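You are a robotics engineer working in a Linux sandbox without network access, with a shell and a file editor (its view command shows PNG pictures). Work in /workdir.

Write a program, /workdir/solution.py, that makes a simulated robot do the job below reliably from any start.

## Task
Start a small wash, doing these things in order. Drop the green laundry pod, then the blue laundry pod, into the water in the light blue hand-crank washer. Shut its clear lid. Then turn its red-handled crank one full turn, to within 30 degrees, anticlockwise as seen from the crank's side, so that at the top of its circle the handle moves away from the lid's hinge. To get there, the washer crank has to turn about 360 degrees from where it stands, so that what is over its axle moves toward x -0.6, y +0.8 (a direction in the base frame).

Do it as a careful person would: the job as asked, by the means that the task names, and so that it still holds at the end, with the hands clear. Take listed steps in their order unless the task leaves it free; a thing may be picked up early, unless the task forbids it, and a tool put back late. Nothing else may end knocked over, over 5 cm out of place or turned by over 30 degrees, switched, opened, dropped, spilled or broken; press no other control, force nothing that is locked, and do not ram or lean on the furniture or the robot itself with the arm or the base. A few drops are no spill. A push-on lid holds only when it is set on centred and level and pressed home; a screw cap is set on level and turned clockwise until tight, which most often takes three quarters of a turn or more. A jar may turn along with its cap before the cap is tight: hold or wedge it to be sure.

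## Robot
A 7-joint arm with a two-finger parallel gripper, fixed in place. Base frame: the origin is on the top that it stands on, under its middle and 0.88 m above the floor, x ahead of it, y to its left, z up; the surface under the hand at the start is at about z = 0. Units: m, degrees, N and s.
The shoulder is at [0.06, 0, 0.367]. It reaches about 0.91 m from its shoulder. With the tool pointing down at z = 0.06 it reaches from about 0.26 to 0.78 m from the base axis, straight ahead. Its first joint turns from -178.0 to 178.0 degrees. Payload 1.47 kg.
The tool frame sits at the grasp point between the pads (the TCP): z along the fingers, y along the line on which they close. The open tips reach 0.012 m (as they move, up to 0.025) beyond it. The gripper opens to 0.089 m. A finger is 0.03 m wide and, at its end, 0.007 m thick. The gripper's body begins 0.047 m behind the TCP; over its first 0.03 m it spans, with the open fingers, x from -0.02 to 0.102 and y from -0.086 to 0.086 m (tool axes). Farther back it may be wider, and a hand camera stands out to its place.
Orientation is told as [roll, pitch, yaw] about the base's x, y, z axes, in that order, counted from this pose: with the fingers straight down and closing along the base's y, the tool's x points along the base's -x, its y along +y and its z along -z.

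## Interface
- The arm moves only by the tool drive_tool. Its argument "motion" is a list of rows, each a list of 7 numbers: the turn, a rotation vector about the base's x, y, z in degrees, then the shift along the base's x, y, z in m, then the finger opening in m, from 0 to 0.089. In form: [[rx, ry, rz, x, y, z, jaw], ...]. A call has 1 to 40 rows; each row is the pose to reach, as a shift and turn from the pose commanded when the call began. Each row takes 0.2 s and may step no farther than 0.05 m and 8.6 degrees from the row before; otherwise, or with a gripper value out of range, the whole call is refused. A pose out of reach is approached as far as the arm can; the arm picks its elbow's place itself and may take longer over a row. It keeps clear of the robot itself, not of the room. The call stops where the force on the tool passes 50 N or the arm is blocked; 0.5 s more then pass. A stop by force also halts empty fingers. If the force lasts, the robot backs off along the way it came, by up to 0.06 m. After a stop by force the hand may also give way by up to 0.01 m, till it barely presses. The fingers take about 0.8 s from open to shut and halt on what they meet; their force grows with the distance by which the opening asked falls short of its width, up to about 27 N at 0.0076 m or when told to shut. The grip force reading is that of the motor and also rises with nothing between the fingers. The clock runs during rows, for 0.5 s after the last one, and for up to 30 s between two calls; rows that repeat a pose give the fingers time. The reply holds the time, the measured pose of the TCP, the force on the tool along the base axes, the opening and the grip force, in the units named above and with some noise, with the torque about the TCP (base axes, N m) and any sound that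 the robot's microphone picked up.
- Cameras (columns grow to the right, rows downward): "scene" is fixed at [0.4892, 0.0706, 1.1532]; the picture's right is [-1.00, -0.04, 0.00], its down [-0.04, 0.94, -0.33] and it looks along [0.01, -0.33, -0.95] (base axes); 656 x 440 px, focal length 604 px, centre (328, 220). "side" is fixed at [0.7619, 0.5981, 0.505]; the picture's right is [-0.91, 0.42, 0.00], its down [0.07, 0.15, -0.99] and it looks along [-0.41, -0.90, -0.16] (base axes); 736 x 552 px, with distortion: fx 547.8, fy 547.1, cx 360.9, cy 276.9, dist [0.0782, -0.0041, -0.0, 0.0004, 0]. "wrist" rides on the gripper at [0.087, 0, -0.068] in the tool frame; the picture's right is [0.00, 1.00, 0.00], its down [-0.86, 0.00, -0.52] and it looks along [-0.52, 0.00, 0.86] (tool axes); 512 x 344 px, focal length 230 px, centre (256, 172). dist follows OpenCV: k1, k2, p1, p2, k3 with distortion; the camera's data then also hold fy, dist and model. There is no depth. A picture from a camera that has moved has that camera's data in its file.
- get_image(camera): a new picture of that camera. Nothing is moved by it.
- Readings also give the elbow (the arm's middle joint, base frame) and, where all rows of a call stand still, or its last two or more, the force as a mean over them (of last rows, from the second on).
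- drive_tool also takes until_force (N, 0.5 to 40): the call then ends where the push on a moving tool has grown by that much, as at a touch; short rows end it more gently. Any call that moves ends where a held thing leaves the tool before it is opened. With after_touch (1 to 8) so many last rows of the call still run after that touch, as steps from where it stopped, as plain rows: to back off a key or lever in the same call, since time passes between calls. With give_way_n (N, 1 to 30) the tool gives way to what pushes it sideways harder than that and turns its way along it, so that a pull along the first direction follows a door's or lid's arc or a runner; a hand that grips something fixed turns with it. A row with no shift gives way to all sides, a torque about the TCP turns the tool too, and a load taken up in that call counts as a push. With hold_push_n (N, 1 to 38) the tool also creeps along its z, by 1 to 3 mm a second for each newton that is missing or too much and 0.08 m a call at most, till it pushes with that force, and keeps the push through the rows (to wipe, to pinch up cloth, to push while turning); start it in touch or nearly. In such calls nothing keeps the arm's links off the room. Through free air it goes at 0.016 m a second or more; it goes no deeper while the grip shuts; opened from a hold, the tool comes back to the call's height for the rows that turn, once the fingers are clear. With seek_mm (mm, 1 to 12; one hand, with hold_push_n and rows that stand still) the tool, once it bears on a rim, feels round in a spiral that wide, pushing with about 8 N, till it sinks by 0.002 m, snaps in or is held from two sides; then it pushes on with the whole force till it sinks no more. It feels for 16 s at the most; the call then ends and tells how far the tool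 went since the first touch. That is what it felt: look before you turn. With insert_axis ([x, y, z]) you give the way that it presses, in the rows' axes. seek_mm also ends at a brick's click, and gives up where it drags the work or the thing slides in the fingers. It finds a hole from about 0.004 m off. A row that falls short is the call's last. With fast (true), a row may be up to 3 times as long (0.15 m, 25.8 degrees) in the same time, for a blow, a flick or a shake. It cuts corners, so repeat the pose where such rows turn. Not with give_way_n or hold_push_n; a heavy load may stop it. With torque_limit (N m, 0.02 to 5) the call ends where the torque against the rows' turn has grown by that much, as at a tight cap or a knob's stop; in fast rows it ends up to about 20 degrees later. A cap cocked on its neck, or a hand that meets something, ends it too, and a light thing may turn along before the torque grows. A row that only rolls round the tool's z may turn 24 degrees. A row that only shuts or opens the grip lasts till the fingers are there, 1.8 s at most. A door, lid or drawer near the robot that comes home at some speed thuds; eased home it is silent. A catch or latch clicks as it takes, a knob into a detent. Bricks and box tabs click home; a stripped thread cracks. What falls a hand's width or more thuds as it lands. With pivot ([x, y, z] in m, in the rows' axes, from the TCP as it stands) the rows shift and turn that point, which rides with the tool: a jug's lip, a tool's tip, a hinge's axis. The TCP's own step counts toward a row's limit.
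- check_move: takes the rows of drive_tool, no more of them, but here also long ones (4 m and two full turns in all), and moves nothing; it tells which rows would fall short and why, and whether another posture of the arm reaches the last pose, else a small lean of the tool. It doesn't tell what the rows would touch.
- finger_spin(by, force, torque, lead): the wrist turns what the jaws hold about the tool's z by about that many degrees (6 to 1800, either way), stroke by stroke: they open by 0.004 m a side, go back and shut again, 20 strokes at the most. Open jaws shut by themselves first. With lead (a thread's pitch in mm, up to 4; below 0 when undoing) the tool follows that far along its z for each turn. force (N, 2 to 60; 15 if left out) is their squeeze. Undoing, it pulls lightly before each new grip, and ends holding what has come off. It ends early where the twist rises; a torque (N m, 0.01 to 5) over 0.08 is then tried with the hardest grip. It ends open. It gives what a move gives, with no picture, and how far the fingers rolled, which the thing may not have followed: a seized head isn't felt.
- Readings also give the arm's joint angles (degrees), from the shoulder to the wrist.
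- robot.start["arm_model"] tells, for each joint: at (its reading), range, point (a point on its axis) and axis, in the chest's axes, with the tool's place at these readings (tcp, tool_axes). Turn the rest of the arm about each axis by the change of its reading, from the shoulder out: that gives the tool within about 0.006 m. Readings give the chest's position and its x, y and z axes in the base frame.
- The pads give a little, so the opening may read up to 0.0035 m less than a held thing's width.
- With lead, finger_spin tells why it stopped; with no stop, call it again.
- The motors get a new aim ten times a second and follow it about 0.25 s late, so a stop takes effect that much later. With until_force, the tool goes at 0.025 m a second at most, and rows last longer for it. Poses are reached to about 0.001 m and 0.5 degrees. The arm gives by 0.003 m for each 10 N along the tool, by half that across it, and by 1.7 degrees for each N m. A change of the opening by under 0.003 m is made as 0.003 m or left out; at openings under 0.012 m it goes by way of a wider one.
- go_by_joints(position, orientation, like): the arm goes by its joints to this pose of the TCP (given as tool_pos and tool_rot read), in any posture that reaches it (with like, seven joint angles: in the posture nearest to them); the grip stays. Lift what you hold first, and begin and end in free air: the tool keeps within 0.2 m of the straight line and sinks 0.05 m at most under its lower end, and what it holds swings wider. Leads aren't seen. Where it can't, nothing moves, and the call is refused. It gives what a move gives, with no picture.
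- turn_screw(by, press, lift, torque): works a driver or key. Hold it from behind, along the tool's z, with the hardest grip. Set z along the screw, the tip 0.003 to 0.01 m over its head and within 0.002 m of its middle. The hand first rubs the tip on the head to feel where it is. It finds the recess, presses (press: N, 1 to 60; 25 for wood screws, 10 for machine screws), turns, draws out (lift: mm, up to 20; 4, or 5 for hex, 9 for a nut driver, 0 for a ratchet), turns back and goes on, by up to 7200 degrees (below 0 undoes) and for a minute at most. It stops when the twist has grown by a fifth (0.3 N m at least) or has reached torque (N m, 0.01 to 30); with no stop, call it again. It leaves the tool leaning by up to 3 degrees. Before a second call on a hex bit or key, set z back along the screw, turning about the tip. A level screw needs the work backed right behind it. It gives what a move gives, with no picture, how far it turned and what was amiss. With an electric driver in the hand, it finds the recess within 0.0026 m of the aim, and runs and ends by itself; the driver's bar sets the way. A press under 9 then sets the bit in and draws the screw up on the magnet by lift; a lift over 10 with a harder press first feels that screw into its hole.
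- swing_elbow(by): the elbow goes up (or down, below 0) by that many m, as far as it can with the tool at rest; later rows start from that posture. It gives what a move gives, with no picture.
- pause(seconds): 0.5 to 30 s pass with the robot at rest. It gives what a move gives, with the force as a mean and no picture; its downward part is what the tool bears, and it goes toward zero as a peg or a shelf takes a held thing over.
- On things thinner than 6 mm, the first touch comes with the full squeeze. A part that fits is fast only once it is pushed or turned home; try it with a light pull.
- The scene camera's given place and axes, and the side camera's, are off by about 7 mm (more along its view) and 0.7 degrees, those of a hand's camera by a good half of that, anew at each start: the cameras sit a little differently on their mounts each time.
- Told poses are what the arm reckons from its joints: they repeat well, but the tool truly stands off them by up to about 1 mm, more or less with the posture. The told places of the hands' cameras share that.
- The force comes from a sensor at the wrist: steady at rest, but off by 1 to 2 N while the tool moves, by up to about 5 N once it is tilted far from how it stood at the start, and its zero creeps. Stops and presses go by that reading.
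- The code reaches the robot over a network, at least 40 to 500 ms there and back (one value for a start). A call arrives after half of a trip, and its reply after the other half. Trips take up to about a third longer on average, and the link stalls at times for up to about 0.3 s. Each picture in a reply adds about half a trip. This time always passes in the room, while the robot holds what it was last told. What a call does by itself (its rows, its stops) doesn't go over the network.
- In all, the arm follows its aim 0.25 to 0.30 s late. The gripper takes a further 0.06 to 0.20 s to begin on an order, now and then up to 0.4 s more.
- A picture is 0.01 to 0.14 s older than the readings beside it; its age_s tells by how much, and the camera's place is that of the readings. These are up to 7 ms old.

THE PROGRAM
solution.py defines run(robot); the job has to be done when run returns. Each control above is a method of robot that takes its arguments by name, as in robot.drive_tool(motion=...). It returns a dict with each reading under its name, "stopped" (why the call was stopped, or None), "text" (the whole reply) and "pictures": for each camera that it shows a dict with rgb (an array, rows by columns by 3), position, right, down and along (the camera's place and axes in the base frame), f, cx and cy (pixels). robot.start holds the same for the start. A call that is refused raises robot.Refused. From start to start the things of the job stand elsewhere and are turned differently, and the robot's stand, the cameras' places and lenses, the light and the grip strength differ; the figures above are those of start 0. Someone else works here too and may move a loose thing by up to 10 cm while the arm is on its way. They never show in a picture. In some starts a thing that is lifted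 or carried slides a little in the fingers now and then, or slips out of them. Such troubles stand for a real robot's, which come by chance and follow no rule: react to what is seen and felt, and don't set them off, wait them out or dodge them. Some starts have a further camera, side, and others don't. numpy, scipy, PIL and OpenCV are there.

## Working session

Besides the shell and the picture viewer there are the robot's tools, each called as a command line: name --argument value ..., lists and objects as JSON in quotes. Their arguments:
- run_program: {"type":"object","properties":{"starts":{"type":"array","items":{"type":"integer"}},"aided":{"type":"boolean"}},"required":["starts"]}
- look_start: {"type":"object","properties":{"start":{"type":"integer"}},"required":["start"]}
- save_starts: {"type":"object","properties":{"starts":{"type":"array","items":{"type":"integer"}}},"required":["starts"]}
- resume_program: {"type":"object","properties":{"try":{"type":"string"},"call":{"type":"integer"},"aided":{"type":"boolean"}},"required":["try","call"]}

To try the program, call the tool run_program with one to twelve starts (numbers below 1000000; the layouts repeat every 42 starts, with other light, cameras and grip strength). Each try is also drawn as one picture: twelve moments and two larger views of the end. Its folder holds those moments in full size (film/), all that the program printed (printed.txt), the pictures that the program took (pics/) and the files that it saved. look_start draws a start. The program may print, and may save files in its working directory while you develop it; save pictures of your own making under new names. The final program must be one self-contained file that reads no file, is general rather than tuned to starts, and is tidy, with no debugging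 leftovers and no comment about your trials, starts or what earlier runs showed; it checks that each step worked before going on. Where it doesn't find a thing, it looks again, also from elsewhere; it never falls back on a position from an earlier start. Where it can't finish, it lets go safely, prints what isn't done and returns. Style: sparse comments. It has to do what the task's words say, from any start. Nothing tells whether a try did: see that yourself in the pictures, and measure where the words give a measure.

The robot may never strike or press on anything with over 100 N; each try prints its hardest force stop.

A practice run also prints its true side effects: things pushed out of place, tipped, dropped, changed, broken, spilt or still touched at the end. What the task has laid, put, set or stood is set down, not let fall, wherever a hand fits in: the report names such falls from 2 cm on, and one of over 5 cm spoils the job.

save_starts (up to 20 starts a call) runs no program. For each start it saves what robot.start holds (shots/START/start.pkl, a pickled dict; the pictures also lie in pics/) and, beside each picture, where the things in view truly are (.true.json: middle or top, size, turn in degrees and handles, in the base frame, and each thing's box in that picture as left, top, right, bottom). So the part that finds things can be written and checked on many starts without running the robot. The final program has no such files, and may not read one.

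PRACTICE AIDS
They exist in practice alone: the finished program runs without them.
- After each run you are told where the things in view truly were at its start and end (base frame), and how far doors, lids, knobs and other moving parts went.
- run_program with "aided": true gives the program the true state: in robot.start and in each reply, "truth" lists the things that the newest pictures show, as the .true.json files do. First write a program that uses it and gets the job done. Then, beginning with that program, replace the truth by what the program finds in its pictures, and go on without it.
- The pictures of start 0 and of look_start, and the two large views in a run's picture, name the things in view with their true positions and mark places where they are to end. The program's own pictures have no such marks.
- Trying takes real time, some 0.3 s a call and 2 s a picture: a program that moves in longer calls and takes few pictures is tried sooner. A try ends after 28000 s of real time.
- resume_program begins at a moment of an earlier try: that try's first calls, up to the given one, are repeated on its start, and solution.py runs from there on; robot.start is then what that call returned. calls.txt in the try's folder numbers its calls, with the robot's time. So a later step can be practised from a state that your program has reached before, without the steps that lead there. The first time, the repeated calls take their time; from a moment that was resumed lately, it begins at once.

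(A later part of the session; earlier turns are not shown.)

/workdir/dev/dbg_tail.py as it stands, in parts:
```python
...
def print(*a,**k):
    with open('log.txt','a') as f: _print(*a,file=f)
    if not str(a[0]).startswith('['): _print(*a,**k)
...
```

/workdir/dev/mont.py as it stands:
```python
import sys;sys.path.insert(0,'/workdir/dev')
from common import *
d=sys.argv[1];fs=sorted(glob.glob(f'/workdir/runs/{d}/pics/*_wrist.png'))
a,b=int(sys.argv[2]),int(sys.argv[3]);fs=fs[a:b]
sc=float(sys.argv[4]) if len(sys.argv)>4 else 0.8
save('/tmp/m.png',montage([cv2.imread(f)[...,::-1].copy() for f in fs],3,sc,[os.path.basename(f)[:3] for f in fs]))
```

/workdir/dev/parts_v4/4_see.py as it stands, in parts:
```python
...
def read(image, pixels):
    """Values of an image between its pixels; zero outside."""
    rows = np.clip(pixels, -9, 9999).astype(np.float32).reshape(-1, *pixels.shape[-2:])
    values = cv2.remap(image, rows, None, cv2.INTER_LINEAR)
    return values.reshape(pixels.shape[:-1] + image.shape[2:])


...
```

```bash
cd /workdir/dev/parts; cat 3_plan.py
```

```text
# ---------------------------------------------------------------- planning

CAMERA_AT = np.array([0.087, 0.0, -0.068])
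CAMERA_AXES = np.array([[0, 1, 0], [-0.856, 0, -0.517], [-0.517, 0, 0.856]]).T
WIDE, POD_GAP, POD_RELEASE, HANDLE_GAP, HANDLE_LOOSE = 0.089, 0.062, 0.055, 0.05, 0.036
SWEEP = np.array([1, 1, 0.8, 0.8, 0.4, 0.4, 0.2])
GOOD_CLEARANCE, LEAST_CLEARANCE = 0.7, 0.15


class Manoeuvre:
    """A family of tool paths. `paths(x)` gives positions, axes and a cost for rows of free choices."""
    key = 0
    whole = ()
    plain = ()
    touching = ()
    jaw = WIDE
    stride = 18 * DEG

    def state(self):
        return {}

    def judge(self, world, postures):
        """Clearance of posture paths (N, K, 7)."""
        n, k = postures.shape[:2]

        def spread(values):
            return np.tile(np.broadcast_to(values, k), n)

        state = self.state()
        if 'lid' in state:
            state['lid'] = [spread(angle)[:, None] for angle in state['lid']]
        if 'crank' in state:
            state['crank'] = spread(state['crank'])[:, None]
        shares = world.clearance(postures.reshape(-1, 7), spread(self.jaw), touching=self.touching, **state)
        return shares.reshape(n, k).min(1)


class Look(Manoeuvre):
    """Points the wrist camera at a place from about a given side."""

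    def __init__(self, world, target, distance, jaw, unlike=None):
        self.world, self.target, self.distance, self.jaw, self.unlike = world, target, distance, jaw, unlike
        self.shown = target[None]
        self.low = np.array([-np.pi, -45 * DEG, -45 * DEG, 0.8 * distance, 0.0])
        self.high = np.array([np.pi, 45 * DEG, 45 * DEG, 1.4 * distance, 18 * DEG])

    def paths(self, x):
        yaw, lean_x, lean_y, distance, raised = x.T
        sight = lean(lean_x, lean_y) @ turn(EZ, yaw) @ np.diag([1.0, -1.0, -1.0])
        rot = sight @ turn(EX, -raised) @ CAMERA_AXES.T
        eye = self.target - sight[:, :, 2] * distance[:, None]
        cost = 0.6 * (lean_x ** 2 + lean_y ** 2) + 0.6 * np.abs(distance / self.distance - 1)
        cost += 0.5 * np.abs(raised - 12 * DEG) + 30 * np.maximum(0.03 - self.world.sight_gap(eye, self.shown), 0)
        if self.unlike is not None:
            cost += 0.6 * np.maximum(rot[:, :, 1] @ self.unlike[:, 1] + 0.3, 0)
        return (eye - rot @ CAMERA_AT)[:, None], rot[:, None], cost

    def judge(self, world, postures):
        return super().judge(world, postures) / 1.3


class LookAtWasher(Look):
    """Looks at the rim so that neither the fingers nor the tub hide the handle."""

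    def __init__(self, world, jaw, unlike):
        super().__init__(world, world.washer.to_base([0.06, 0.0, 0.18]), 0.3, jaw, unlike)
        self.shown = world.washer.to_base(handle_point(np.array([0.17, HANDLE_TO]), world.crank))

    def paths(self, x):
        pos, rot, cost = super().paths(x)
        seen = (self.shown - pos - rot @ CAMERA_AT) @ (rot[:, 0] @ CAMERA_AXES)
        return pos, rot, cost + 2.5 * np.clip(seen[..., 1] / seen[..., 2] - 0.05, 0, 0.3).max(1)


class Pick(Manoeuvre):
    """Comes in along the fingers and ends round a pod, pads at two of its sides or corners."""
    back = np.array([0.085, 0.055, 0.025, 0.012, 0.0, 0.0])
    key = 4
    whole = (0,)
    plain = (5,)

    def __init__(self, colour, pod, by_corners):
        self.pod, self.by_corners, self.touching = pod, by_corners, (colour, 'counter')
        self.width, skew = (POD_DIAGONAL, 7) if by_corners else (POD_WIDTH, 18)
        self.sides = 2 if pod.on_edge else 4
        self.jaw = np.array([POD_GAP] * 5 + [self.width])
        self.low = np.array([0, -skew * DEG, -10 * DEG, -65 * DEG, -0.4, -0.008])
        self.high = np.array([self.sides, skew * DEG, 10 * DEG, 65 * DEG, 0.6, 0.008])

    def paths(self, x):
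        side, skew, roll, pitch, rise, off_centre = x.T
        yaw = self.pod.yaw + (np.floor(side) * 360 / self.sides + self.by_corners * 45) * DEG + skew
        rot = turn(EZ, yaw) @ turn(EX, roll) @ turn(EY, pitch) @ TOOL_DOWN
        dip = -rot[:, 2]
        lowest = [finger_reach(jaw) * dip[:, 2] + 0.015 * np.abs(dip[:, 0]) + (jaw / 2 + 0.007) * np.abs(dip[:, 1])
                  for jaw in (POD_GAP, self.width)]
        bite = stack(0.011 * np.clip(dip[:, 0] / 0.6, -1, 1) + off_centre, 0, finger_reach(self.width) - 0.006)
        pos = self.pod.origin - apply(rot, bite)
        pos[:, 2] = np.maximum(*lowest) + 0.003
        away = unit(np.maximum(rise, 0)[:, None] * EZ - rot[:, :, 2])
        cost = 0.45 * pitch ** 2 + 6 * roll ** 2 + 2.5 * skew ** 2 + 0.2 * np.maximum(rise, 0)
        cost += 30 * np.abs(off_centre) + 0.9 * self.by_corners
        return pos[:, None] + away[:, None] * self.back[:, None], np.repeat(rot[:, None], len(self.back), 1), cost


class Drop(Manoeuvre):
    """Lowers a held pod into the tub's mouth, beside what floats there."""
    back = np.array([0.1, 0.065, 0.03, 0.0])
    key = 3
    jaw = POD_RELEASE + 0.005
    low = np.array([-np.pi, -50 * DEG, -50 * DEG, -0.035, -0.045, 0.165])
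    high = np.array([np.pi, 50 * DEG, 50 * DEG, 0.035, 0.02, 0.23])

    def __init__(self, washer, floating):
        self.washer, self.floating = washer, floating

    def paths(self, x):
        yaw, lean_x, lean_y = x.T[:3]
        rot = lean(lean_x, lean_y) @ turn(EZ, yaw) @ TOOL_DOWN
        pos = self.washer.to_base(x[:, 3:]) - 0.017 * rot[:, :, 2]
        away = unit(EZ - rot[:, :, 2])
        cost = 0.3 * (lean_x ** 2 + lean_y ** 2) + 4 * (x[:, 5] - self.low[5]) + 50 * (x[:, 3] ** 2 + x[:, 4] ** 2)
        cost += 3 * np.maximum(np.abs(rot[:, 2, 1]) - 0.4, 0)
        for place in self.floating:
            cost += 15 * np.maximum(0.045 - np.linalg.norm(x[:, 3:5] - place[:2], axis=1), 0)
        return pos[:, None] + away[:, None] * self.back[:, None], np.repeat(rot[:, None], len(self.back), 1), cost

    def judge(self, world, postures):
        return super().judge(world, postures) / 1.4


class PushLid(Manoeuvre):
    """Follows the lid's outer face with the shut finger tips from one angle down to another."""
    jaw = 0.0
    touching = ('lid',)
    low = np.array([-np.pi, -100 * DEG, -100 * DEG, -np.pi, 0.03, 0.0])
    high = np.array([np.pi, 100 * DEG, 100 * DEG, np.pi, 0.09, 1.0])

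    def __init__(self, washer, start, end):
        self.washer = washer
        arc = np.linspace(start, end, 2 + int((start - end) / (9 * DEG)))
        self.angles = np.r_[start, start, arc]
        self.above = np.r_[0.05, 0.025, 0 * arc]
        self.key = 2
        self.pressing = end == 0
        if self.pressing:
            self.touching = ('lid', 'washer')

    def state(self):
        return {'lid': (0.0, self.angles)}

    def paths(self, x):
        yaw, lean_x, lean_y, bearing, off_centre, follow = x.T
        side, out = off_centre * np.sin(bearing), 0.12 + off_centre * np.cos(bearing)
        face = turn(EX, -self.angles)
        along = turn(EX, follow[:, None] * (self.angles[-1] - self.angles))
        rot = along @ (lean(lean_x, lean_y) @ turn(EZ, yaw) @ TOOL_DOWN)[:, None]
        facing = np.einsum('ki,nkij->nkj', face[:, :, 2], rot)
        proud = LID_FACE + self.above + 0.015 * np.abs(facing[..., 0]) + 0.007 * np.abs(facing[..., 1])
        tip = HINGE + apply(face, stack(side[:, None], -out[:, None], proud))
        pos = tip - finger_reach(0.0) * rot[..., 2]
        cost = (4 if self.pressing else 1.5) * np.maximum(0.19 - out, 0) + 20 * np.maximum(0.1 - out, 0) + 0.05 * follow
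        cost += 3 * np.maximum(facing[..., 2].max(1), 0) + (0.5 if self.pressing else 0.15) * (1 + facing[:, -1, 2])
        return self.washer.to_base(pos), self.washer.rot @ rot, cost


class TipLid(Manoeuvre):
    """Draws the open lid forward with the side of the shut fingers laid over its edge."""
    jaw = 0.0
    key = 2
    touching = ('lid',)
    low = np.array([-np.pi, -100 * DEG, -100 * DEG, -95 * DEG, 0.0])
    high = np.array([np.pi, 100 * DEG, 100 * DEG, 95 * DEG, 1.0])

    def __init__(self, washer, start, end):
        self.washer = washer
        self.angles = np.r_[start, start, np.linspace(start, end, 3)]

    def state(self):
        return {'lid': (0.0, self.angles)}

    def paths(self, x):
        yaw, lean_x, lean_y, bearing, follow = x.T[..., None]
        face = turn(EX, -self.angles)
        rot = turn(EX, follow * (self.angles[0] - self.angles)) @ lean(lean_x, lean_y) @ turn(EZ, yaw) @ TOOL_DOWN
        outward = apply(face, stack(np.sin(bearing), -np.cos(bearing), 0))
        push = unit(np.cross(rot[..., 2], np.cross(face[..., 2], outward)))
        shutting = -(push * face[..., 2]).sum(2)
        push, shutting = push * np.sign(shutting)[..., None], np.abs(shutting)
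        facing = np.abs(np.einsum('nki,nkij->nkj', push, rot))
        aside = 0.015 * facing[..., 0] + 0.008 * facing[..., 1] + [0.03, 0.014, 0, 0, 0]
        back = finger_reach(0.0) - 0.015 + np.array([0.045, 0, 0, 0, 0])
        edge = HINGE + apply(face, [0, -0.12, LID_FACE]) + LID_RADIUS * outward
        pos = edge - aside[..., None] * push - back[:, None] * rot[..., 2]
        cost = 0.1 * bearing[:, 0] ** 2 + 0.05 * follow[:, 0] + 8 * np.maximum(0.75 - shutting, 0).max(1)
        cost += 8 * np.maximum((push * outward).sum(2), 0).max(1)
        return self.washer.to_base(pos), self.washer.rot @ rot, cost


class TurnCrank(Manoeuvre):
    """Turns the crank in strokes. The handle does not spin, so the hand rolls with it and rolls back between grips."""
    back = np.array([0.075, 0.045, 0.02])
    key = 3
    whole = (0,)
    touching = ('handle',)
    low = np.array([0, -50 * DEG, 0.172, -0.002, -40 * DEG, -40 * DEG, -110 * DEG, -40 * DEG, -40 * DEG])
    high = np.array([2, 90 * DEG, 0.21, 0.016, 40 * DEG, 40 * DEG, 110 * DEG, 40 * DEG, 40 * DEG])
    plain = (4, 5, 7, 8)
    stride = 45 * DEG

    def __init__(self, washer, start, end, stroke=30 * DEG):
        self.washer, self.start, self.end = washer, start, end
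        marks = np.linspace(start, end, 1 + int(np.ceil(abs(end - start) / stroke - 0.2)))
        angles = np.linspace(marks[:-1], marks[1:], 3).T
        self.angles = np.pad(angles.ravel(), 3, 'edge')
        self.middles = np.pad(np.repeat(angles[:, 1], 3), 3, 'edge')
        self.from_middle = self.middles - (start + end) / 2
        self.backs = np.r_[self.back, np.zeros(angles.size), self.back[::-1]]
        self.jaw = np.where(self.backs > 0, HANDLE_GAP, HANDLE_LOOSE)

    def state(self):
        return {'crank': self.angles}

    def wave(self, middle, odd, even):
        return middle + odd * np.sin(self.from_middle) + even * (1 - np.cos(self.from_middle))

    def rolls(self, roll, odd, even):
        """The hand's roll round the axle in the middle of each stroke, and its cost."""
        return self.wave(roll, odd, even), 0.08 * roll ** 2 + 0.15 * np.hypot(odd, even)

    def paths(self, x):
        flip, tilt, grip_x, depth, tilt_odd, tilt_even, *rolling = x.T[..., None]
        roll, cost = self.rolls(*rolling)
        rot = (turn(EX, roll + self.angles - self.middles) @ turn(EY, self.wave(tilt, tilt_odd, tilt_even))
               @ turn(EZ, np.pi * np.floor(flip)) @ TOOL_DOWN)
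        pos = handle_point(grip_x, self.angles) - rot[..., 2] * (depth + self.backs)[..., None]
        cost += 0.05 * tilt ** 2 + 0.3 * np.hypot(tilt_odd, tilt_even)
        cost += 6 * np.abs(grip_x - 0.19) + 12 * np.abs(depth - 0.007)
        return self.washer.to_base(pos), self.washer.rot @ rot, cost[:, 0]


class GuideCrank(TurnCrank):
    """Leads the handle between loose fingers that face the way it goes, so that nothing drags at the washer."""
    whole = (0, 6)
    low = np.r_[TurnCrank.low[:6], 0, -30 * DEG, -30 * DEG]
    high = np.r_[TurnCrank.high[:3], 0.012, TurnCrank.high[4:6], 2, 30 * DEG, 30 * DEG]
    plain = (4, 5)

    def rolls(self, side, first_slant, last_slant):
        half_turns = np.floor((self.start + self.end) / 2 / np.pi) + np.floor(side)
        share = 0.5 + 0.5 * self.from_middle / (self.from_middle[-1] or 1)
        slant = first_slant + (last_slant - first_slant) * share
        return self.middles - np.pi * half_turns + slant, 0.2 * (first_slant ** 2 + last_slant ** 2)


class PushCrank(Manoeuvre):
    """Pushes the handle on with the shut finger tips, where the hand cannot reach round it."""
    back = np.array([0.06, 0.035, 0.012])
    key = 3
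    jaw = 0.0
    touching = ('handle',)
    low = np.array([-np.pi, -80 * DEG, -80 * DEG, 0.17, -25 * DEG, -25 * DEG] + [-30 * DEG] * 3)
    high = np.array([np.pi, 80 * DEG, 80 * DEG, 0.207, 25 * DEG, 25 * DEG] + [30 * DEG] * 3)
    plain = (6, 7, 8)

    def __init__(self, washer, start, end):
        self.washer, self.start, self.end = washer, start, end
        arc = np.linspace(0, 1, 2 + int((end - start) / (11 * DEG)))
        self.shares = np.pad(arc, 3, 'edge')
        self.angles = start + (end - start) * self.shares
        self.backs = np.r_[self.back, 0 * arc, self.back[::-1]]

    def state(self):
        return {'crank': self.angles}

    def paths(self, x):
        yaw, lean_x, lean_y, touch_x, slant_a, slant_b, *changes = x.T[..., None]
        yaw, lean_x, lean_y = (first + change * self.shares for first, change in zip((yaw, lean_x, lean_y), changes))
        rot = lean(lean_x, lean_y) @ turn(EZ, yaw) @ TOOL_DOWN
        slant = slant_a + (slant_b - slant_a) * self.shares
        push = stack(0, -np.cos(self.angles + slant), -np.sin(self.angles + slant))
        facing = np.einsum('nki,nkij->nkj', push, rot)
        corner = np.clip(facing * [4, 4, 0], -1, 1) * [0.014, 0.007, 0] + finger_reach(0.0) * EZ
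        pos = handle_point(touch_x, self.angles) - HANDLE_RADIUS * push - apply(rot, corner)
        pos -= self.backs[:, None] * unit(0.5 * push + rot[..., 2])
        cost = 0.5 * (slant ** 2).max(1) + 6 * np.abs(touch_x[:, 0] - 0.19)
        cost += 5 * np.maximum(0.1 - facing[..., 2], 0).max(1)
        return self.washer.to_base(pos), self.washer.rot @ rot, cost


class Plan:
    """One path of a manoeuvre, with the postures that the arm will take."""

    def __init__(self, move, choice, postures, clearance, score=0.0):
        self.move, self.choice, self.postures, self.clearance, self.score = move, choice, postures, clearance, score
        self.pos, self.rot, _ = (part[0] for part in move.paths(choice[None]))


def best_first(plans):
    return sorted(plans, key=lambda plan: -plan.score)


def joint_line(a, b):
    return np.linspace(a, b, 2 + int(np.linalg.norm((b - a) * SWEEP) / (2 * DEG)))


class Tree:
    """Postures that can be reached from a root without touching anything."""

    def __init__(self, root):
        self.nodes, self.parents, self.fresh = root[None], [None], 0

    def nearest(self, targets):
        apart = np.linalg.norm((targets[:, None] - self.nodes) * SWEEP, axis=2)
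        return apart.argmin(1), apart.min(1)

    def grow(self, targets, free):
        parents, apart = self.nearest(targets)
        steps = (targets - self.nodes[parents]) * np.minimum(1, 20 * DEG / (apart + 1e-9))[:, None]
        lines = self.nodes[parents, None] + steps[:, None] * np.linspace(0.125, 1, 8)[:, None]
        reached = free(lines.reshape(-1, 7)).reshape(-1, 8).cumprod(1).sum(1)
        grown = reached > 1
        self.fresh = len(self.nodes) - 1
        self.nodes = np.r_[self.nodes, lines[grown, reached[grown] - 1]]
        self.parents += parents[grown].tolist()

    def pairs(self, other):
        """The two newest nodes that are nearest to another tree, each with its partner there."""
        partners, apart = other.nearest(self.nodes[self.fresh:])
        return [(self.fresh + i, partners[i]) for i in np.argsort(apart)[:2]]

    def branch(self, node):
        way = []
        while node is not None:
            way.append(self.nodes[node])
            node = self.parents[node]
        return way


class Planner:
    def __init__(self, world):
        self.world = world
        self.rng = np.random.default_rng(0)
        self.barred = []
        samples = self.rng.uniform(Q_LOW, Q_HIGH, (60000, 7))
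        samples[:, 2] *= self.rng.uniform(0.2, 1, len(samples))
        pos, rot = tool_pose(samples)
        useful = (pos[:, 2] > -0.05) & (pos[:, 2] < 0.7) & (rot[:, 2, 2] < 0.4)
        self.seeds = samples[useful]
        self.seed_marks = self.marks(pos[useful], rot[useful])

    @staticmethod
    def marks(pos, rot):
        return np.c_[pos * 4, rot[:, :, 2], 0.6 * rot[:, :, 0]].astype(np.float32)

    def seeds_for(self, pos, rot):
        apart = (self.seed_marks ** 2).sum(1) - 2 * self.marks(pos, rot) @ self.seed_marks.T
        nearest = np.argpartition(apart, 4, axis=1)[:, :4]
        return self.seeds[nearest[np.arange(len(pos)), self.rng.integers(0, 4, len(pos))]]

    def rate(self, move, choices, q, now):
        """Follows each choice from its seed posture; gives postures, clearances and scores."""
        pos, rot, cost = move.paths(choices)
        if q is None:
            q = self.seeds_for(pos[:, move.key], rot[:, move.key])
        postures, miss = track(q, pos, rot, move.key, slack=0.0)
        clearance = -10 - 100 * miss
        near = miss < 0.03
        if near.any():
            clearance[near] = move.judge(self.world, postures[near])
        clearance = np.where(miss > 0.0008, np.minimum(clearance, 0) - 100 * miss, clearance)
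        strain = np.maximum(np.maximum(EASY_LOW - postures, postures - EASY_HIGH), 0).max(1).sum(1)
        stride = np.abs(np.diff(postures, axis=1)).max((1, 2), initial=0)
        cost = cost + 0.9 * strain + np.maximum(stride - move.stride, 0)
        cost += 0.03 * np.abs(postures[:, 0] - now) @ [1, 1, 1, 1, 0.7, 0.7, 0.4]
        cost += 1.5 * np.maximum(0.8 - clearance, 0) + 4 * np.maximum(0.25 - clearance, 0)
        return postures, clearance, np.minimum(clearance, 1.3) - cost

    def search(self, move, now, effort=1):
        """Evolves choices and postures; gives the best few plans that differ in posture."""
        span, count, kept = move.high - move.low, 500 * effort, 40
        choices = self.rng.uniform(move.low, move.high, (count, len(span)))
        choices[:count * 2 // 3, list(move.plain)] = 0
        postures, clearance, score = self.rate(move, choices, None, now)
        for generation in range(8 + 6 * effort):
            best = self.varied(postures[:, move.key], score, kept)
            choices, postures, clearance, score = choices[best], postures[best], clearance[best], score[best]
            if generation >= 5 and clearance[0] > 1.2:
                break
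            parents = (self.rng.uniform(0, 1, 160 * effort) ** 2 * len(best)).astype(int)
            size = 10 ** self.rng.uniform(-1.9, -0.7, (len(parents), 1))
            change = self.rng.normal(size=(len(parents), len(span))) * span * size
            change *= self.rng.uniform(size=change.shape) < 0.6
            change[:, list(move.whole)] = 0
            young = np.clip(choices[parents] + change, move.low, move.high)
            q = postures[parents, move.key] + self.rng.normal(size=(len(parents), 7)) * 2.5 * size
            rated = self.rate(move, young, np.clip(q, Q_LOW, Q_HIGH), now)
            choices, postures, clearance, score = (
                np.concatenate(pair) for pair in zip((choices, postures, clearance, score), (young, *rated)))
        best = self.varied(postures[:, move.key], score, 5, per_group=1)
        return [Plan(move, choices[i], postures[i], clearance[i], score[i]) for i in best]

    def search_hard(self, move, now):
        plans = self.search(move, now)
        for effort, enough in ((2, GOOD_CLEARANCE), (3, GOOD_CLEARANCE), (4, 0.55), (4, 0.4)):
            if plans[0].clearance < enough:
                plans = best_first(plans + self.search(move, now, effort))
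        return plans

    def from_here(self, move, choice, now):
        """The same choice for a manoeuvre, followed from the posture that the arm is in."""
        pos, rot, _ = move.paths(choice[None])
        postures, miss = track(now[None], pos, rot)
        return Plan(move, choice, postures[0], move.judge(self.world, postures)[0] if miss[0] < 0.002 else -10)

    @staticmethod
    def varied(q, score, count, per_group=5):
        chosen = []
        for i in np.argsort(-score):
            if (np.abs(q[chosen] - q[i]).max(1, initial=0) < 35 * DEG).sum() < per_group:
                chosen.append(i)
                if len(chosen) == count:
                    break
        return chosen

    def way_out(self, q, jaw):
        """A short straight move of the tool that gains room from everything near."""
        pos, rot = tool_pose(q)
        shift = self.rng.normal(size=(400, 1, 3)) * self.rng.uniform(0.01, 0.05, (400, 1, 1))
        spin = self.rng.normal(size=(400, 1, 3)) * self.rng.uniform(0, 8 * DEG, (400, 1, 1))
        share = np.linspace(0, 1, 7)[:, None]
        pos, rot = pos + shift * share, Rotation.from_rotvec((spin * share).reshape(-1, 3)).as_matrix() @ rot
        rot = rot.reshape(400, 7, 3, 3)
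        postures, miss = track(np.tile(q, (400, 1)), pos, rot)
        gaps = np.minimum(self.world.gaps(postures.reshape(-1, 7), jaw), 1.4).reshape(400, 7, -1)
        loss = np.maximum(gaps[:, :1] - gaps, 0).max(1).sum(1)
        score = gaps[:, 1:].mean(1).sum(1) - 3 * loss - 300 * miss - np.abs(postures[:, -1] - q).max(1)
        best = np.argmax(score)
        return pos[best], rot[best]

    def transit(self, start, goal, jaw):
        """Waypoints in joint space from one posture to another, or None."""
        ends = self.world.gaps(np.array([start, goal]), jaw, wanted=TRAVEL_GAP)
        trees = [Tree(start), Tree(goal)]
        for wanted, rounds in ((1.6, 24), (1.15, 60), (0.8, 120), (0.5, 200)):
            def free(q):
                from_ends = np.linalg.norm((q[:, None] - [start, goal]) * SWEEP, axis=2)[..., None]
                needed = np.minimum(wanted, (ends - 0.08 + 2.5 * np.maximum(from_ends - 0.08, 0)).min(1))
                allowed = (self.world.gaps(q, jaw, wanted=TRAVEL_GAP) >= needed).all(1)
                for posture in self.barred:
                    berth = np.minimum(0.15, from_ends.min(1)[:, 0] - 0.05)
                    allowed &= np.linalg.norm((q - posture) * SWEEP, axis=1) > berth
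                return allowed

            if free(joint_line(start, goal)).all():
                return [start, goal]
            for attempt in range(rounds):
                one, other = trees[::-1] if attempt % 2 else trees
                sources = np.r_[one.nodes[self.rng.integers(0, len(one.nodes), 12)], one.nodes[-4:],
                                other.nodes[self.rng.integers(0, len(other.nodes), 8)]]
                spread = 10 ** self.rng.uniform(-1.1, -0.1, (len(sources), 1)) / np.sqrt(SWEEP)
                one.grow(np.clip(sources + self.rng.normal(size=sources.shape) * spread, Q_LOW, Q_HIGH), free)
                for near, far in one.pairs(other):
                    if free(joint_line(one.nodes[near], other.nodes[far])).all():
                        way = one.branch(near)[::-1] + other.branch(far)
                        return self.shorten(way[::-1] if attempt % 2 else way, free)
        return None

    def shorten(self, way, free):
        for _ in range(3):
            if len(way) == 2:
                break
            dense = np.concatenate([np.linspace(a, b, 5)[:-1] for a, b in zip(way, way[1:])] + [way[-1:]])
            way, at = [dense[0]], 0
            while at < len(dense) - 1:
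                reach = range(len(dense) - 1, at + 1, -max(1, (len(dense) - at) // 14))
                at = next((k for k in reach if free(joint_line(dense[at], dense[k])).all()), at + 1)
                way.append(dense[at])
        return way
```

```bash
cd /workdir/dev; OMP_NUM_THREADS=1 python mont.py 063_start1086 3 18 0.75; ls ../runs | grep -c start; cat parts/5_things.py | sed -n 130,219p
```

```text
145
        good = np.concatenate([(np.abs(miss) < 1.5) & (match['weight'] > 0.2)
                               for miss, match in zip(misses(x), matches)])
        kinds, in_sight = (np.concatenate([match[key] for match in matches]) for key in ('kinds', 'in_sight'))
        self.matched = np.bincount(kinds, good)
        self.share = self.matched / np.maximum(np.bincount(kinds, in_sight), 1)
        rim, handle, plate = self.matched
        self.sound = (self.share[0] > 0.55 and self.share[1] > 0.65 and rim > 25
                      and handle > (5, 19)[len(views) > 1] and handle + 0.3 * plate > 7)


def pod_tint(view, colour):
    """How much each pixel looks like a pod's gel, which is nearly black in shade."""
    hue, saturation, value = cv2.split(cv2.cvtColor(cv2.GaussianBlur(view.rgb, (0, 0), 0.6), cv2.COLOR_RGB2HSV))
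    middle, spread, least = POD_TINTS[colour]
    return (ramp(np.abs(wrap(hue - middle, 360)), 1.3 * spread, 0.7 * spread)
            * ramp(saturation, 0.7 * least, 1.3 * least) * ramp(saturation * value, 0.02, 0.04))


def find_pods(view, colour, room, fallen):
    """Places on the counter that show a pod of a colour, the likeliest first. A fallen one may stand on edge."""
    cell = 0.002
    grid = room.to_base(stack(*np.meshgrid(np.arange(-0.05, COUNTER_LENGTH, cell),
                                           np.arange(-0.05, COUNTER_DEPTH + 0.08, cell)), FILM_HEIGHT))
    radius = cell * np.hypot(*np.mgrid[-17:18, -17:18])
    body, around = (radius > 0.007) & (radius < 0.017), (radius > 0.027) & (radius < 0.034)
    tint = pod_tint(view, colour)
    score = cv2.filter2D(view.sample(tint, grid), -1, body / body.sum() - 1.5 * around / around.sum())
    score = cv2.GaussianBlur(score, (0, 0), 1)
    peaks = np.argwhere((score > 0.22) & (score == cv2.dilate(score, np.ones((21, 21)))))
    pods = []
    for place in (grid[row, column] for row, column in peaks):
        sight = room.to_local(np.linspace(place, view.eye, 200))
        if over_counter(room, place, 0.03) and distance_to_solids(sight, ROOM_BOXES).min() > -0.01:
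            pod = fit_pod(view, tint, place)
            if fallen and pod.likeness < 0.88:
                pod = max(pod, fit_pod_on_edge(view, tint, place), key=lambda pod: pod.likeness)
            pods.append(pod)
    return sorted((pod for pod in pods if pod.likeness > 0.35), key=lambda pod: -pod.likeness)


def fit_pod(view, tint, middle):
    """Fits the coloured square and the pale film round it, part of which the square's dome may hide."""
    pale = np.log(view.rgb.min(2) + 0.05)
    along = np.linspace(-1, 1, 9)
    sight = middle - view.eye
    overhang = (POD_HEIGHT - FILM_HEIGHT) * sight / max(-sight[2], 0.02)
    middle, yaw = middle - 0.3 * overhang * [1, 1, 0], 0.0
    for reach, swing in ((0.005, 45 * DEG), (0.0012, 9 * DEG)):
        x, y, yaws = np.meshgrid(*[np.linspace(-reach, reach, 7)] * 2, yaw + np.linspace(-swing, swing, 19))
        centres = (middle + stack(x, y, 0)).reshape(-1, 1, 3)
        sides = turn(EZ, -yaws.reshape(-1, 1) - np.arange(4) * np.pi / 2)
        hidden = np.maximum(sides[..., :1, :] @ overhang - 0.004, 0)

        def ring(image, out, length):
            points = stack(out + hidden, length * along, 0) @ sides
            return view.sample(image, centres + points.reshape(len(centres), -1, 3))

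        film = ring(pale, 0.0205, 0.02)
        inner = np.clip(film - ring(pale, 0.015, 0.013), -0.8, 0.8).mean(1)
        outer = np.clip(film - ring(pale, 0.0255, 0.02), -0.3, 0.3).mean(1)
        colour = ring(tint, 0.0135, 0.013).mean(1) - ring(tint, 0.023, 0.02).mean(1)
        best = np.argmax(0.5 * inner + 2 * outer + 0.5 * colour)
        middle, yaw = centres[best, 0], yaws.flat[best]
    return Pod(middle, yaw, False, colour[best] * (0.3 + 0.7 * ramp(outer[best], 0.0, 0.1)),
               ring(view.open, 0.019, 0.019)[best].min() > 0.5)


def fit_pod_on_edge(view, tint, middle):
    """Fits the outline of an upright lens to the coloured patch."""
    radii, around = np.array([0.0185, 0.009, 0.0185]), np.linspace(0, 2 * np.pi, 24, endpoint=False)[:, None]
    sight = middle - view.eye
    middle, yaw = middle + sight * (POD_ON_EDGE / 2 - middle[2]) / min(sight[2], -0.02), 0.0
    for reach, swing in ((0.008, 90 * DEG), (0.002, 18 * DEG)):
        x, y, yaws = np.meshgrid(*[np.linspace(-reach, reach, 7)] * 2, yaw + np.linspace(-swing, swing, 19))
        centres, rots = (middle + stack(x, y, 0)).reshape(-1, 1, 3), turn(EZ, -yaws.ravel())
        facing = unit(apply(rots, sight) / radii)[:, None]
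        across = unit(np.cross(facing, [1, 0.01, 0]))
        outline = (across * np.cos(around) + np.cross(facing, across) * np.sin(around)) * radii @ rots
        inner, rim, outer = (view.sample(tint, centres + size * outline).mean(1) for size in (0.6, 0.85, 1.3))
        score = (inner + rim) / 2 - outer
        best = np.argmax(score)
        middle, yaw = centres[best, 0], yaws.flat[best]
    return Pod(middle, yaw, True, score[best], view.sample(view.open, middle + 1.2 * outline[best, None]).min() > 0.5)


def over_counter(room, points, slack):
    x, y, _ = np.moveaxis(room.to_local(points), -1, 0)
    return (x > -slack) & (x < COUNTER_LENGTH) & (y > 0) & (y < COUNTER_DEPTH + slack)
```

View /tmp/m.png

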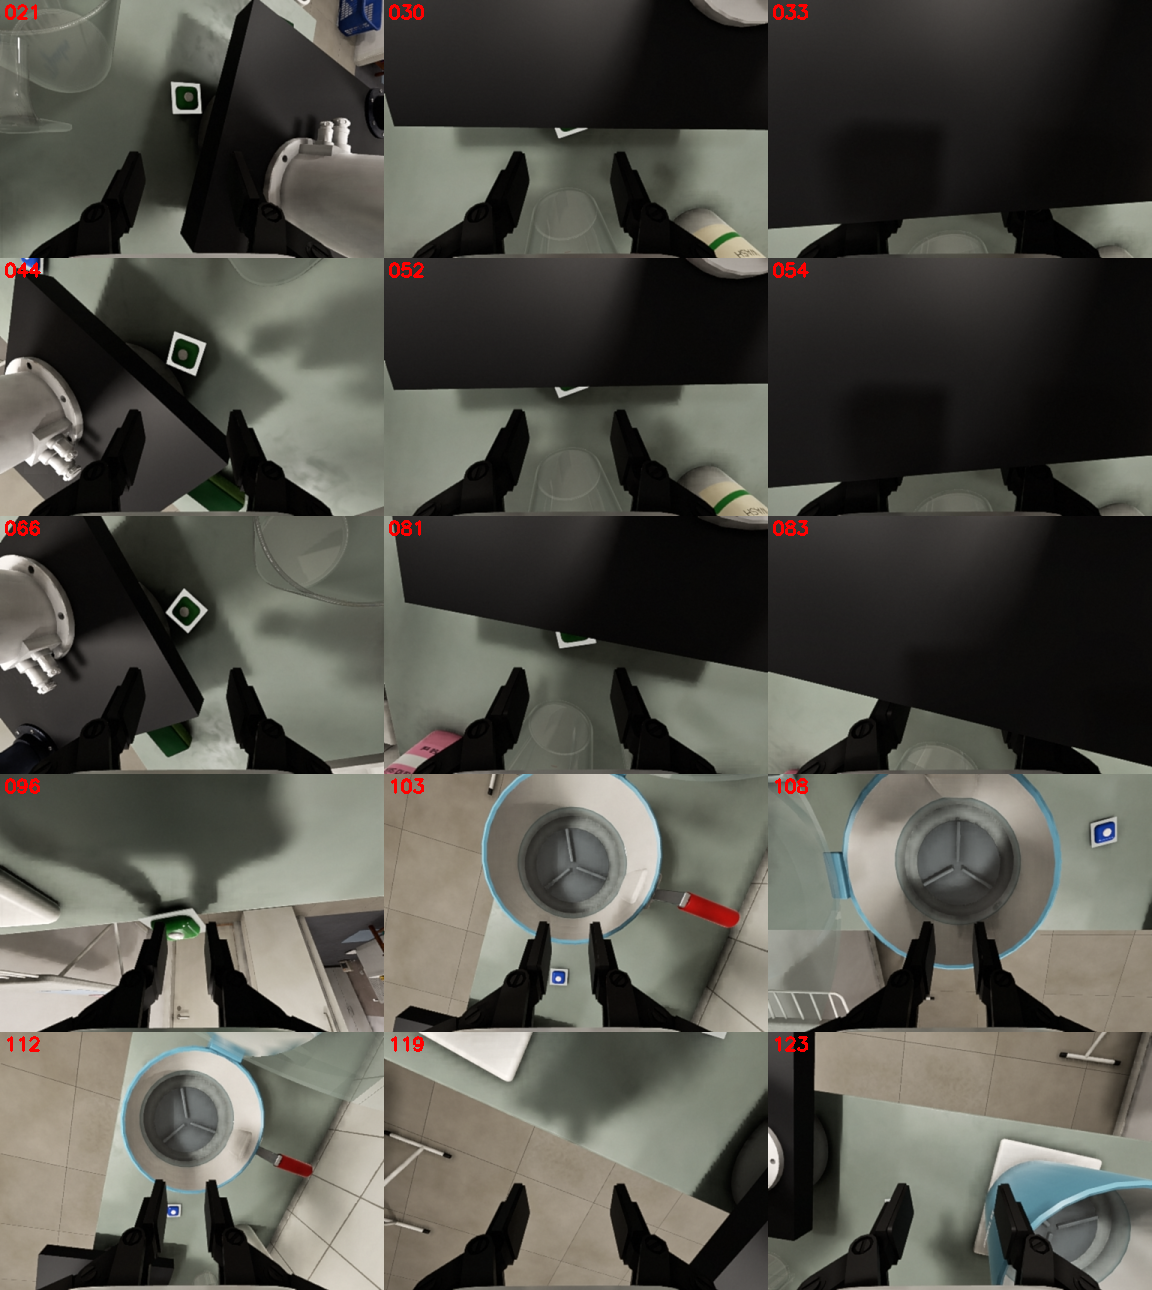

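```bash
cd /workdir/dev; python - <<'E'
import cv2,json
im=cv2.imread('../runs/063_start1086/pics/096_wrist.png')
cv2.imwrite('/tmp/a.png',cv2.resize(im[100:344,130:390],None,fx=4,fy=4,interpolation=cv2.INTER_CUBIC))
print(open('../runs/063_start1086/pics/096_wrist.json').read())
E
```

```text
{"position": [0.344, -0.0083, 0.0624], "right": [-0.9782, 0.2078, 0.01], "down": [0.1156, 0.5031, 0.8565], "along": [0.1729, 0.8389, -0.5161], "f": 229.5, "cx": 256.0, "cy": 172.0, "age_s": 0.034}
```

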